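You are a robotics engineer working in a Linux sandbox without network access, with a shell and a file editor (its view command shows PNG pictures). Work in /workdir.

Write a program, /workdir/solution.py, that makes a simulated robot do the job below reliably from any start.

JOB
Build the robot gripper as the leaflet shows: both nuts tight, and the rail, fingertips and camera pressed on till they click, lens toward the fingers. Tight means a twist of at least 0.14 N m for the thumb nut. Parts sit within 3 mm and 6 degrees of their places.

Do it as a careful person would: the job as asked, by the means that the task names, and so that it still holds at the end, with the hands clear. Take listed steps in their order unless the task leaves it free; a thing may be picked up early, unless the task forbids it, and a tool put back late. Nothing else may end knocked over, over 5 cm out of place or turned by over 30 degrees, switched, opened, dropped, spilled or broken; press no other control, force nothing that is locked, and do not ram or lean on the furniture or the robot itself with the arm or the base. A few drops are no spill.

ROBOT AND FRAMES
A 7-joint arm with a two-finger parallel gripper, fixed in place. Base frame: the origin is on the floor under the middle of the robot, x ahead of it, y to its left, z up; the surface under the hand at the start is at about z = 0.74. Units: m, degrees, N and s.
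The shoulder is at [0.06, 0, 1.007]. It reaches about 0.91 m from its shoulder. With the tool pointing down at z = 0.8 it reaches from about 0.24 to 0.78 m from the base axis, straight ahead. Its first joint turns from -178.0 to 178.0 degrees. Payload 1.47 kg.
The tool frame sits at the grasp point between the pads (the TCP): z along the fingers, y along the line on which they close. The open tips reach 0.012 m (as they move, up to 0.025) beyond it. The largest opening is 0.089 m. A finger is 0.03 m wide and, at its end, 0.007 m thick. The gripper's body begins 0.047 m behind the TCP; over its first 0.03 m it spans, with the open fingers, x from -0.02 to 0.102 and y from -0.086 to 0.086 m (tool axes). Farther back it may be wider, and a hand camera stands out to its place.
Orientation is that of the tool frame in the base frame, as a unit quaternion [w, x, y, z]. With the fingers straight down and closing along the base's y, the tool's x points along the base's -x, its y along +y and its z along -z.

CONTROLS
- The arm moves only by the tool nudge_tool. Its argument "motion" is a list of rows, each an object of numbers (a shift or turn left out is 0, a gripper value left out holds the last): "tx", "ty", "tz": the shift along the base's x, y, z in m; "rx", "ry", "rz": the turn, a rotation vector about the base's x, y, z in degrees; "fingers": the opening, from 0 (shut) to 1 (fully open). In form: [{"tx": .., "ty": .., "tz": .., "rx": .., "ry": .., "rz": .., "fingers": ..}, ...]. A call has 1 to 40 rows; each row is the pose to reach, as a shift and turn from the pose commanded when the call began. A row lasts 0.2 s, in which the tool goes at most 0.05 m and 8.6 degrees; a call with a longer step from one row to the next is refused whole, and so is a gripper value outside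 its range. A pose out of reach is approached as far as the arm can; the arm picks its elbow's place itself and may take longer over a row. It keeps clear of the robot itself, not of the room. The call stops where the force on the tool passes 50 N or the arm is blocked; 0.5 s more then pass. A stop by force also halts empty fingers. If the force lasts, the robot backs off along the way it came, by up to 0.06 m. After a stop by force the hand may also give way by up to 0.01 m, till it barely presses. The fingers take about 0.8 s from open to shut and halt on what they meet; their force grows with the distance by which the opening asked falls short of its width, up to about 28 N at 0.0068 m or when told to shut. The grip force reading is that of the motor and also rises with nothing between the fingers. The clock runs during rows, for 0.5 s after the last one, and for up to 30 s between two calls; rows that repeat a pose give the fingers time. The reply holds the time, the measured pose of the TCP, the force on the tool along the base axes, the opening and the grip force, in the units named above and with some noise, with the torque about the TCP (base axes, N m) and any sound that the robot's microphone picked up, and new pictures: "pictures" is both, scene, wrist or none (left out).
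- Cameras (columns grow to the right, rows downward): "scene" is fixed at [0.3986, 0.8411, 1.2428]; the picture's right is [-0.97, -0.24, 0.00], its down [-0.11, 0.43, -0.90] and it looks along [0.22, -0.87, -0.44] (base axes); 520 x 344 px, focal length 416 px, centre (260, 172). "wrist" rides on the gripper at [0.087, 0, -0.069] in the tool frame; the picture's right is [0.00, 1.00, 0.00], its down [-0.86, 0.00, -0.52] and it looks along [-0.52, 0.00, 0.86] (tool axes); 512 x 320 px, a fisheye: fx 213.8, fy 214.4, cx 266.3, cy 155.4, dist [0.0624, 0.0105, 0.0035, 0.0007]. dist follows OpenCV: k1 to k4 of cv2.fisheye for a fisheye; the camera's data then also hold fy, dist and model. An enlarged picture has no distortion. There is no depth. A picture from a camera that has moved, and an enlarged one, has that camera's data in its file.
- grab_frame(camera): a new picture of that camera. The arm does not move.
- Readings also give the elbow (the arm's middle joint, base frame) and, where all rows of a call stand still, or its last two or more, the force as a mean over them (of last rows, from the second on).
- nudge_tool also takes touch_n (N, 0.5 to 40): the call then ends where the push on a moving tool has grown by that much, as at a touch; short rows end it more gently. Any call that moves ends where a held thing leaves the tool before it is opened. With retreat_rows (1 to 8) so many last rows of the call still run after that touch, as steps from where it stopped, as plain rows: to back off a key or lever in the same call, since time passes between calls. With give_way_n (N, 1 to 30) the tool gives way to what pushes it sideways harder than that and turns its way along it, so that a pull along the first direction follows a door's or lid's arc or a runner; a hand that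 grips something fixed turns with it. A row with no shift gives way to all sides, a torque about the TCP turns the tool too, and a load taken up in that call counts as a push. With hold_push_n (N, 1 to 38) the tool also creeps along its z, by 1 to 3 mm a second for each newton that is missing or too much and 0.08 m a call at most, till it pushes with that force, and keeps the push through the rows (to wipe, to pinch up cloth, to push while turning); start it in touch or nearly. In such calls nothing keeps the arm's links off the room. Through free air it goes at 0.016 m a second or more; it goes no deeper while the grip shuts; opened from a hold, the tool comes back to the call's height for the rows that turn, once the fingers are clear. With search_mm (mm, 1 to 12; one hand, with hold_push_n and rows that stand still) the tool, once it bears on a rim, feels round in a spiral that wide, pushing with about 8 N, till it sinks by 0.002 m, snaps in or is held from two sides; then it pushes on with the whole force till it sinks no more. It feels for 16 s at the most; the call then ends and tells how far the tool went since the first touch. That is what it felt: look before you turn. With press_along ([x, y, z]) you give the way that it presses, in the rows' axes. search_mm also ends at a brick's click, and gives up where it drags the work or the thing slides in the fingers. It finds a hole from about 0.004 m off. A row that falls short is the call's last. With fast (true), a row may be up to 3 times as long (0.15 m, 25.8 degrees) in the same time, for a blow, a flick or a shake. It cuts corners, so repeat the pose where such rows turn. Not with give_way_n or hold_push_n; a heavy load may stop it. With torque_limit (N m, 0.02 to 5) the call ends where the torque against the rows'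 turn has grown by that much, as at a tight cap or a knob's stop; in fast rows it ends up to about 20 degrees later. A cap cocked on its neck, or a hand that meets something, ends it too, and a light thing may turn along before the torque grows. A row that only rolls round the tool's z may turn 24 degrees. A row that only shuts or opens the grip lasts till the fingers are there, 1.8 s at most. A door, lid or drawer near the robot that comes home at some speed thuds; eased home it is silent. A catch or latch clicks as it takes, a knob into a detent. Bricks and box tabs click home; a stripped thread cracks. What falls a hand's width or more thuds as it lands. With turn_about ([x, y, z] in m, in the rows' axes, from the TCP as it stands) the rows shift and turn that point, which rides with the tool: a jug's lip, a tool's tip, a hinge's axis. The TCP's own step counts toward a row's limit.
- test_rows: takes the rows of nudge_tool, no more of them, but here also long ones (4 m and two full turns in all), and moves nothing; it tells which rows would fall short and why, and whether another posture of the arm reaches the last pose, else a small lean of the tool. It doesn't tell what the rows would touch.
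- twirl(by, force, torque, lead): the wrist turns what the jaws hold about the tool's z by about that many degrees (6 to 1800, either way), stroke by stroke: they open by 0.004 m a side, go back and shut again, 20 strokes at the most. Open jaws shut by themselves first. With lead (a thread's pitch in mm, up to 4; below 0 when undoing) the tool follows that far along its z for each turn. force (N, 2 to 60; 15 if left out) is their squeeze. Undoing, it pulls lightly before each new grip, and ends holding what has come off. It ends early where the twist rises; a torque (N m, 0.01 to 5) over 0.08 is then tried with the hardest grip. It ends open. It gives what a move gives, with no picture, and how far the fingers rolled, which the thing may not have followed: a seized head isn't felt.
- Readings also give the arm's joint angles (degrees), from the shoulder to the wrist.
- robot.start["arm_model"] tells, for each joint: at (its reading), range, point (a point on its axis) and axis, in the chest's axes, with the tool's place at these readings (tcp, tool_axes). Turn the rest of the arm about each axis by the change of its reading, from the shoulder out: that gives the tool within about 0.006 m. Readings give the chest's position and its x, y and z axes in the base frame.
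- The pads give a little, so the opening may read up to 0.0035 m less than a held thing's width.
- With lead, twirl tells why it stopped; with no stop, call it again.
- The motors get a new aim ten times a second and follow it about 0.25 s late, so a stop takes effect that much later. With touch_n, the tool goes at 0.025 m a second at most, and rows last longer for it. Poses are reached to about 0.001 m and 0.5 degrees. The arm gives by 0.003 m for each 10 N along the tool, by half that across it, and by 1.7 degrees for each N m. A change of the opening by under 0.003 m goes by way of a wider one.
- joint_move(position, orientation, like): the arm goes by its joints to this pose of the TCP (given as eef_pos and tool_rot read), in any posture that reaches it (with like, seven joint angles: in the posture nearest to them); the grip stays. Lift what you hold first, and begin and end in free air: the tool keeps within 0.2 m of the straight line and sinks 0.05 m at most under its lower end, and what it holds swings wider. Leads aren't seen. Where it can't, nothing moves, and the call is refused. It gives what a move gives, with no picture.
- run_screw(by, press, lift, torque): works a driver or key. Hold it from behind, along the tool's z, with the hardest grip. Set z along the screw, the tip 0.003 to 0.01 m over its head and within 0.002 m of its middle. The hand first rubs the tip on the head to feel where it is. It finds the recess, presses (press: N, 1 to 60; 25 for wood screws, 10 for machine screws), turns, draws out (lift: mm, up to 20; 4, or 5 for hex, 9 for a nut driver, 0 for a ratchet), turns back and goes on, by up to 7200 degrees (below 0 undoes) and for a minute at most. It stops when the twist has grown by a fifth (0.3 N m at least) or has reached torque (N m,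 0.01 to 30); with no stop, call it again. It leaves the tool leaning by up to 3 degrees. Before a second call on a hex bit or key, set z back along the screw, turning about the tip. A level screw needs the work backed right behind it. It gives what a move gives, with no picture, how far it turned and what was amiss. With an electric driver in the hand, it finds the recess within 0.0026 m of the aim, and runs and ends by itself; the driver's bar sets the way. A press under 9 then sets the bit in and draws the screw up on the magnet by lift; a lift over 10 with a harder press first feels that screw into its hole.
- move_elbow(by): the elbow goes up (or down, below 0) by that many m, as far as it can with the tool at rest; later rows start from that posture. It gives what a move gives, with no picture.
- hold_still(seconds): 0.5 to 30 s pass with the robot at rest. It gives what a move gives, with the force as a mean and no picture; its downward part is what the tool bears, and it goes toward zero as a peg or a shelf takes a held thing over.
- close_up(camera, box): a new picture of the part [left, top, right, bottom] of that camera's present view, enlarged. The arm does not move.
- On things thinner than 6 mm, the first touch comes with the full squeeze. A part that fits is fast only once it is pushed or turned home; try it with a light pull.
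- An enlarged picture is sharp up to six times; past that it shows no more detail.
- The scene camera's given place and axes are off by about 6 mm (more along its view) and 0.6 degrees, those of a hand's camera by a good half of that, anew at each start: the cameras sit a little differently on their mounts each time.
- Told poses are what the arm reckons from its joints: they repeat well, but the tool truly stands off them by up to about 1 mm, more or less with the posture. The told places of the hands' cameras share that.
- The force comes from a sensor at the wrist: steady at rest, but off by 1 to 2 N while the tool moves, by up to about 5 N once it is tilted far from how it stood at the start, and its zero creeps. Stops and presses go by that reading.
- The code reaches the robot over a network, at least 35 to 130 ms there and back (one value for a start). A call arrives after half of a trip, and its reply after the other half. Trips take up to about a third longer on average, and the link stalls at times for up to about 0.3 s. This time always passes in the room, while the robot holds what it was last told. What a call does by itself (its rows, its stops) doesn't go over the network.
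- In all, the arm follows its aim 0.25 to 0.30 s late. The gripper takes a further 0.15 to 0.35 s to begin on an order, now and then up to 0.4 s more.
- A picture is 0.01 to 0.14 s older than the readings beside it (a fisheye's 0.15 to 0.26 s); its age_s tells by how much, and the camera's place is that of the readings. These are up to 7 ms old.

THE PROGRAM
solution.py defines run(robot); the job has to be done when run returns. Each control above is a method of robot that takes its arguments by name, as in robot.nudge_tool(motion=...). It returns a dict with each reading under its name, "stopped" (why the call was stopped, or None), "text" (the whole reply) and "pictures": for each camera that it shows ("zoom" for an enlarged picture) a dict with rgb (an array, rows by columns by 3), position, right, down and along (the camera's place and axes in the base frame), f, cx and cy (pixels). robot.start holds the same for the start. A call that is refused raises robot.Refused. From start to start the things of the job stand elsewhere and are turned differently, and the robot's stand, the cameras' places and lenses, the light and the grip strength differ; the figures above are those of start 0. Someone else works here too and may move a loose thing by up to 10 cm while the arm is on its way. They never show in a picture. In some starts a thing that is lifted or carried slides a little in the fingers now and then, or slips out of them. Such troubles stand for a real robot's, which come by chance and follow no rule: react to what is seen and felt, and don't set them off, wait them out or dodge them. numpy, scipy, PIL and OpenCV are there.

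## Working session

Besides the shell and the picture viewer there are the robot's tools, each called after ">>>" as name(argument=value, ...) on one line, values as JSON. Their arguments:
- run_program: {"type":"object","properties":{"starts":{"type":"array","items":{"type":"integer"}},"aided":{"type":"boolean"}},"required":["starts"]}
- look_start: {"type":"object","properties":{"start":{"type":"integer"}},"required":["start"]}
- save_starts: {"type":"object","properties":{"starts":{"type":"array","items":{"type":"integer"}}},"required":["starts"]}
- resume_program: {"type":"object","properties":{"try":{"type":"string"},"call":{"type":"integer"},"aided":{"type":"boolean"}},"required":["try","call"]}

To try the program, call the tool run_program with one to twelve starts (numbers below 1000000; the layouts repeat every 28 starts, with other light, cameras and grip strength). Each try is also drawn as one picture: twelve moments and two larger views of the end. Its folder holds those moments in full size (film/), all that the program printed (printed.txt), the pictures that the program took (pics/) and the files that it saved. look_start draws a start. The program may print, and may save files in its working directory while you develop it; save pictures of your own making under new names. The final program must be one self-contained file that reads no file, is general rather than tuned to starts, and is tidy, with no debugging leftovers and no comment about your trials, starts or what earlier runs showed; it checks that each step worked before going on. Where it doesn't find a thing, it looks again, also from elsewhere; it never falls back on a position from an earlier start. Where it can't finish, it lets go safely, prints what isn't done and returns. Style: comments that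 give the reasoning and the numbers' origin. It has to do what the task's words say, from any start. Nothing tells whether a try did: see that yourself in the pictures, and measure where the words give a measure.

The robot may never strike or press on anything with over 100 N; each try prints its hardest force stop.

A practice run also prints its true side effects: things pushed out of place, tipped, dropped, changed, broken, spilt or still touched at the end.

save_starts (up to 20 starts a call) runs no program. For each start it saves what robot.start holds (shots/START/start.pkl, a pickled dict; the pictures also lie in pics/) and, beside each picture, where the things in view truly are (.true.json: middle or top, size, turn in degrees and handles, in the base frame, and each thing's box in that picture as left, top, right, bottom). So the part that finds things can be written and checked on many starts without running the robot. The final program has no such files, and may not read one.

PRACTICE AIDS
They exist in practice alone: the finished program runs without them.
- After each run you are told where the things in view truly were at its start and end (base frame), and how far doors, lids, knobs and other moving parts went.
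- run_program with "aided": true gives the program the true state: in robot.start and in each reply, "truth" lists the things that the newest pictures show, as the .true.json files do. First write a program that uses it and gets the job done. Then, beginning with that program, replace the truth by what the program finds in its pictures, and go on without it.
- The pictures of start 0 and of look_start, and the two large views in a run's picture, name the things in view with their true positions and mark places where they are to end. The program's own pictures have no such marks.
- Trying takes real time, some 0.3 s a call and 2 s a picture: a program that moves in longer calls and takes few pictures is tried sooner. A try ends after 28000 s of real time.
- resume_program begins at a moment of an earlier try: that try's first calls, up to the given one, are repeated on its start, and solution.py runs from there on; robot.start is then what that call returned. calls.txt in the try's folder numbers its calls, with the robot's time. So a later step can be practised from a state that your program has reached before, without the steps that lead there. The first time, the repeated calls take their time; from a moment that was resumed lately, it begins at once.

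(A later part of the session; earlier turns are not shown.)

View /workdir/runs/031_start155/film.png

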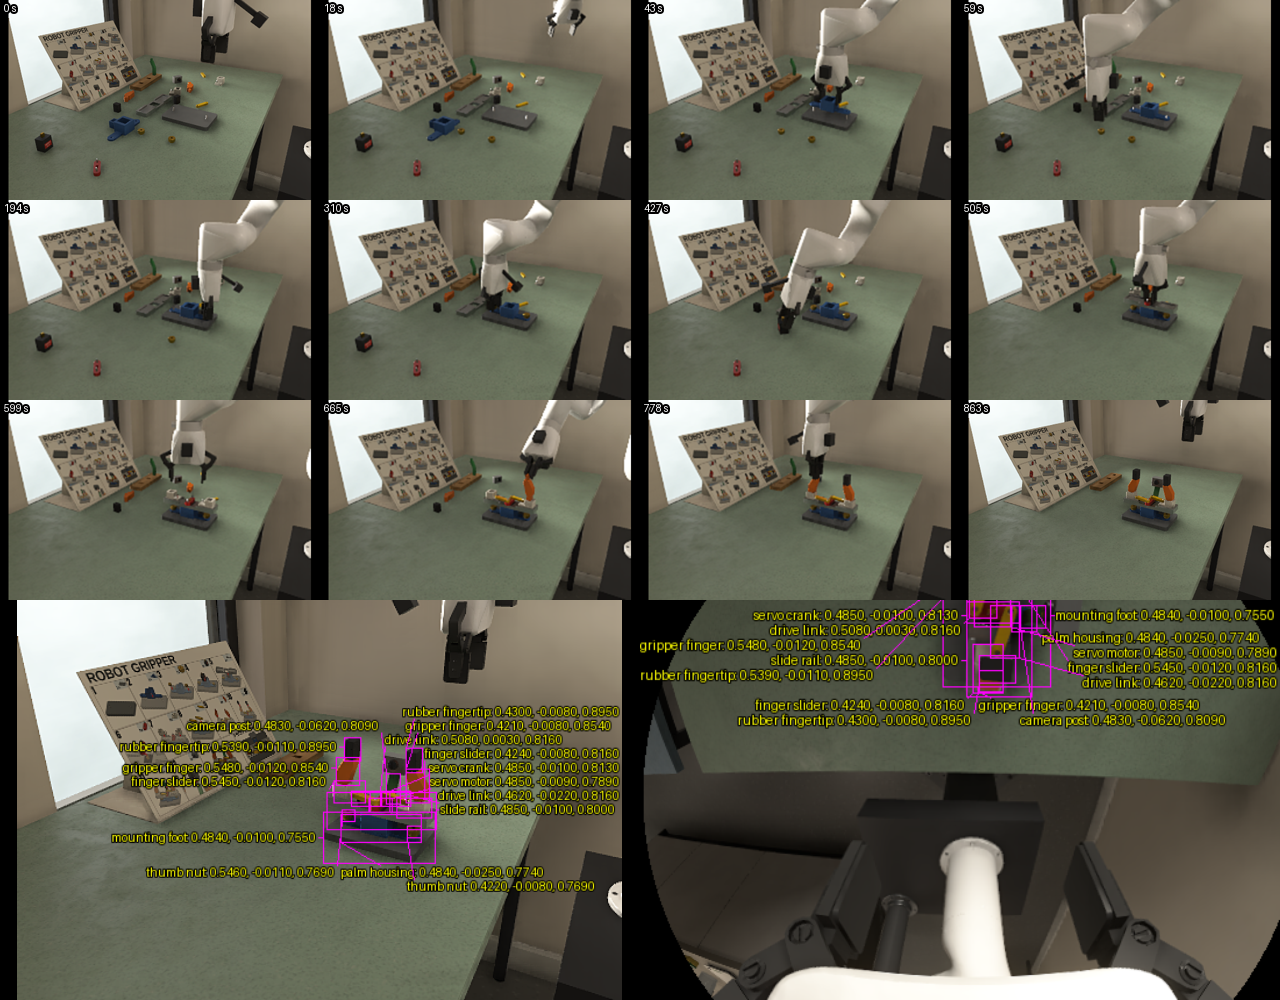

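View /workdir/runs/031_start170/film.png

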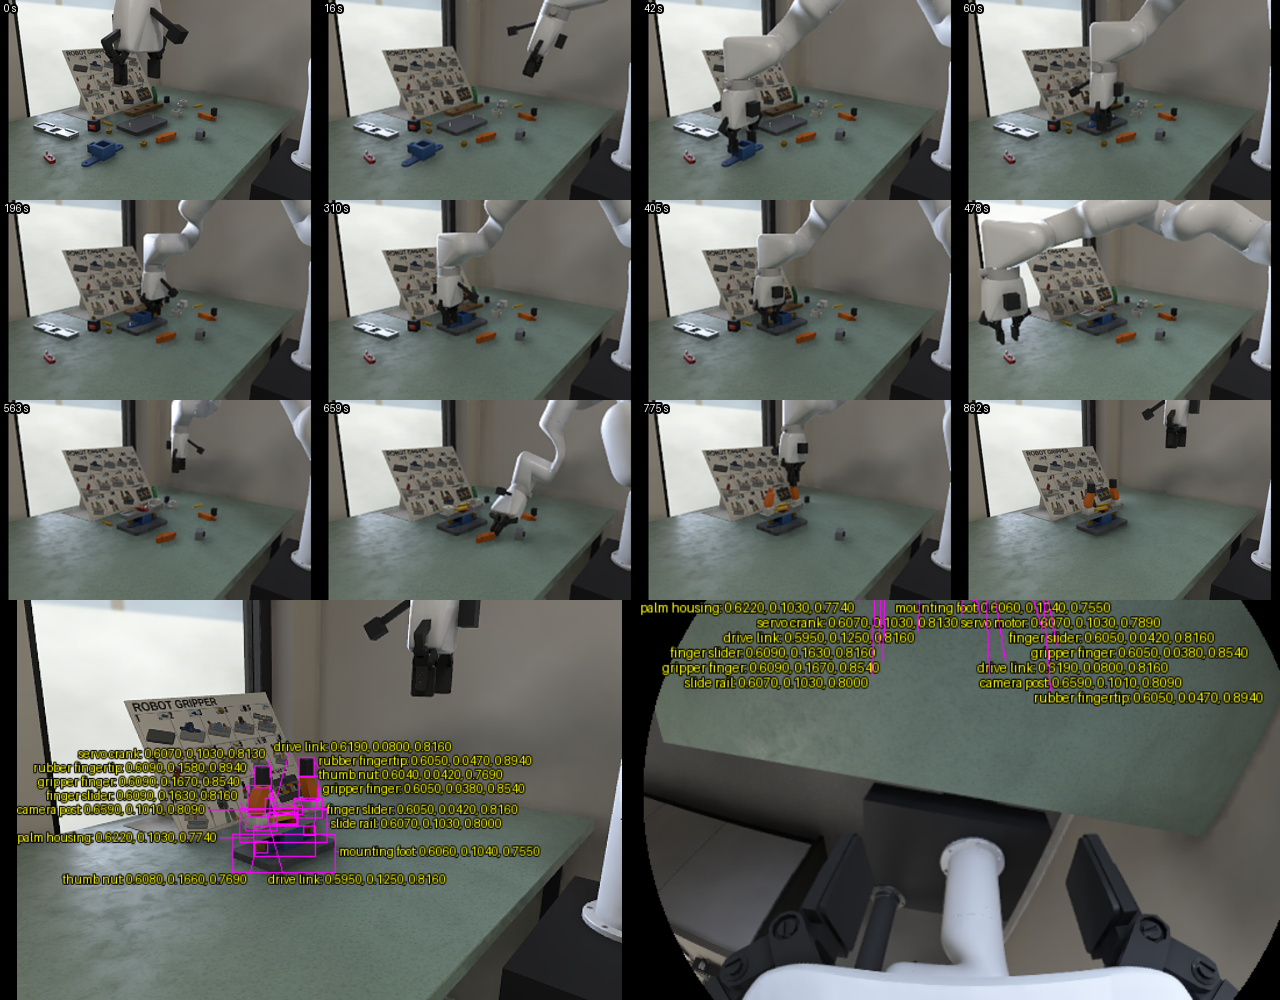

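```bash
cd /workdir && for s in 155 170 172; do echo == $s; ls runs/031_start$s/pics | grep png | tail -8; cat runs/031_start$s/printed.txt | tail -25; done
python3 - <<'E'
import glob
from PIL import Image, ImageDraw
rows=[]
for s in (155,170,172):
    f=sorted(glob.glob(f'runs/031_start{s}/pics/*.png'))
    rows.append(f[-3:])
W,H=520,344
im=Image.new('RGB',(W*3,H*3))
for i,r in enumerate(rows):
    for j,p in enumerate(r):
        a=Image.open(p).convert('RGB'); a.thumbnail((W,H))
        im.paste(a,(j*W,i*H)); ImageDraw.Draw(im).text((j*W+4,i*H+4),p,fill=(255,255,0))
im.save('/tmp/endcheck.png')
E
```

```text
== 155
334_zoom.png
336_zoom.png
341_zoom.png
343_zoom.png
347_zoom.png
349_zoom.png
354_zoom.png
357_zoom.png
At the first link: the fingers did not close on the link.
At the first link: the link is not where it was.
The gripper is built.
== 170
326_zoom.png
328_zoom.png
333_zoom.png
335_zoom.png
339_zoom.png
341_zoom.png
346_zoom.png
349_zoom.png
At the second slider: the fingers did not close on the slider.
At the second slider: the slider is not where it was.
The gripper is built.
== 172
338_zoom.png
340_zoom.png
345_zoom.png
347_zoom.png
351_zoom.png
353_zoom.png
359_zoom.png
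361_zoom.png
The gripper is built.
```

View /tmp/endcheck.png

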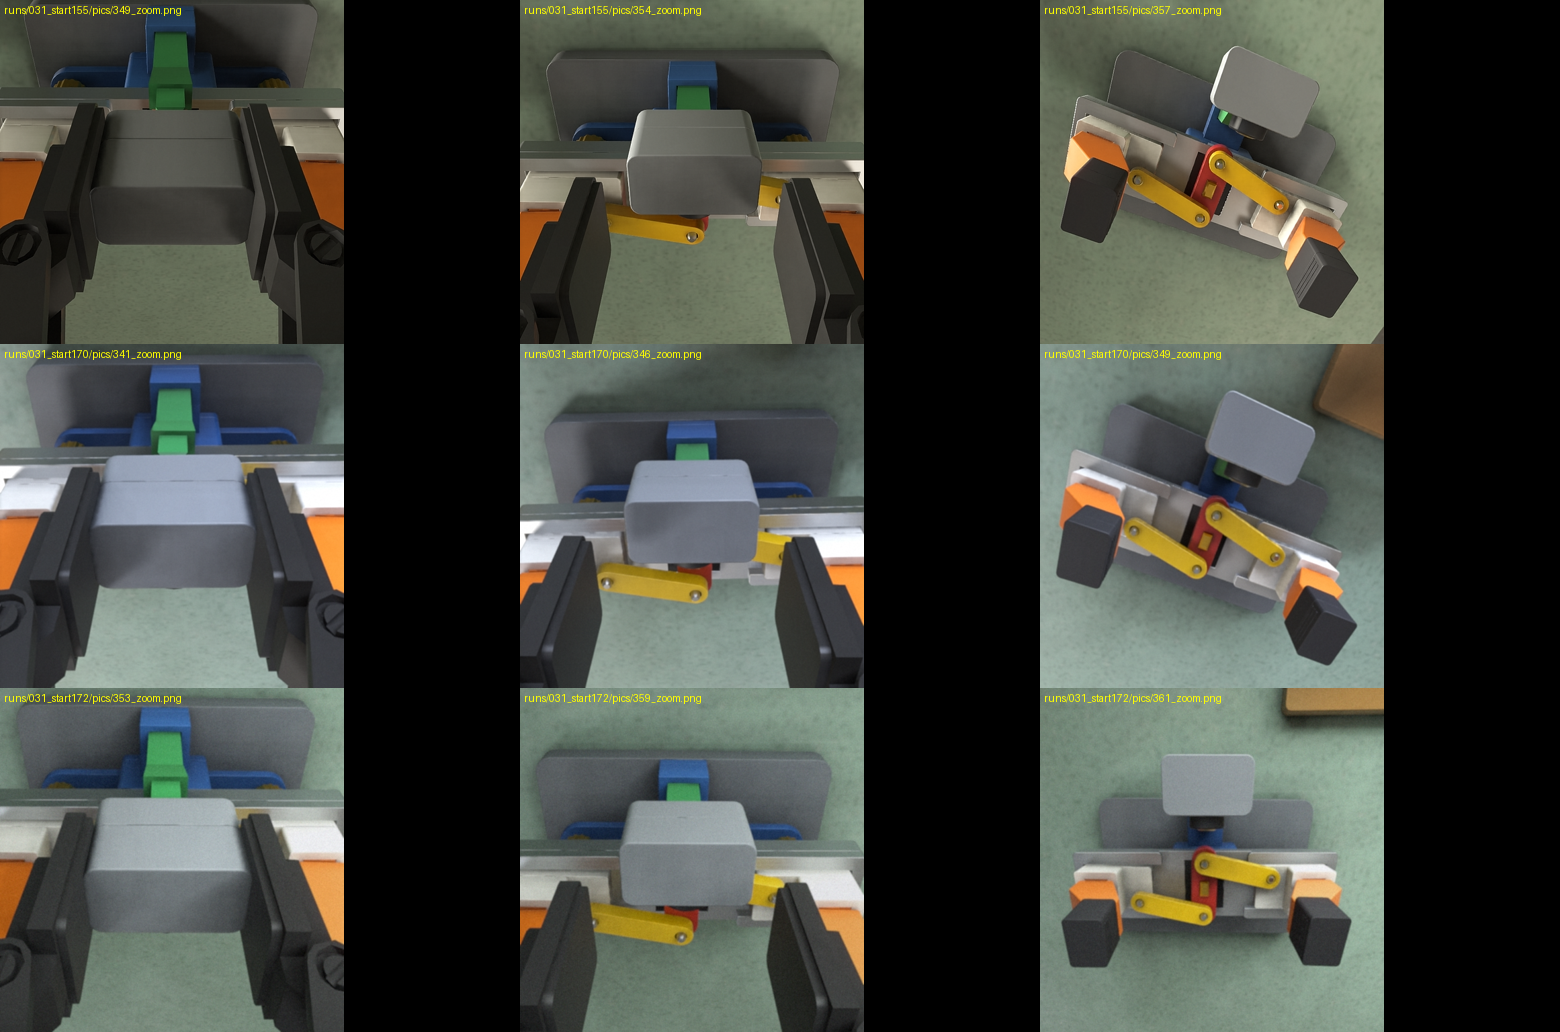

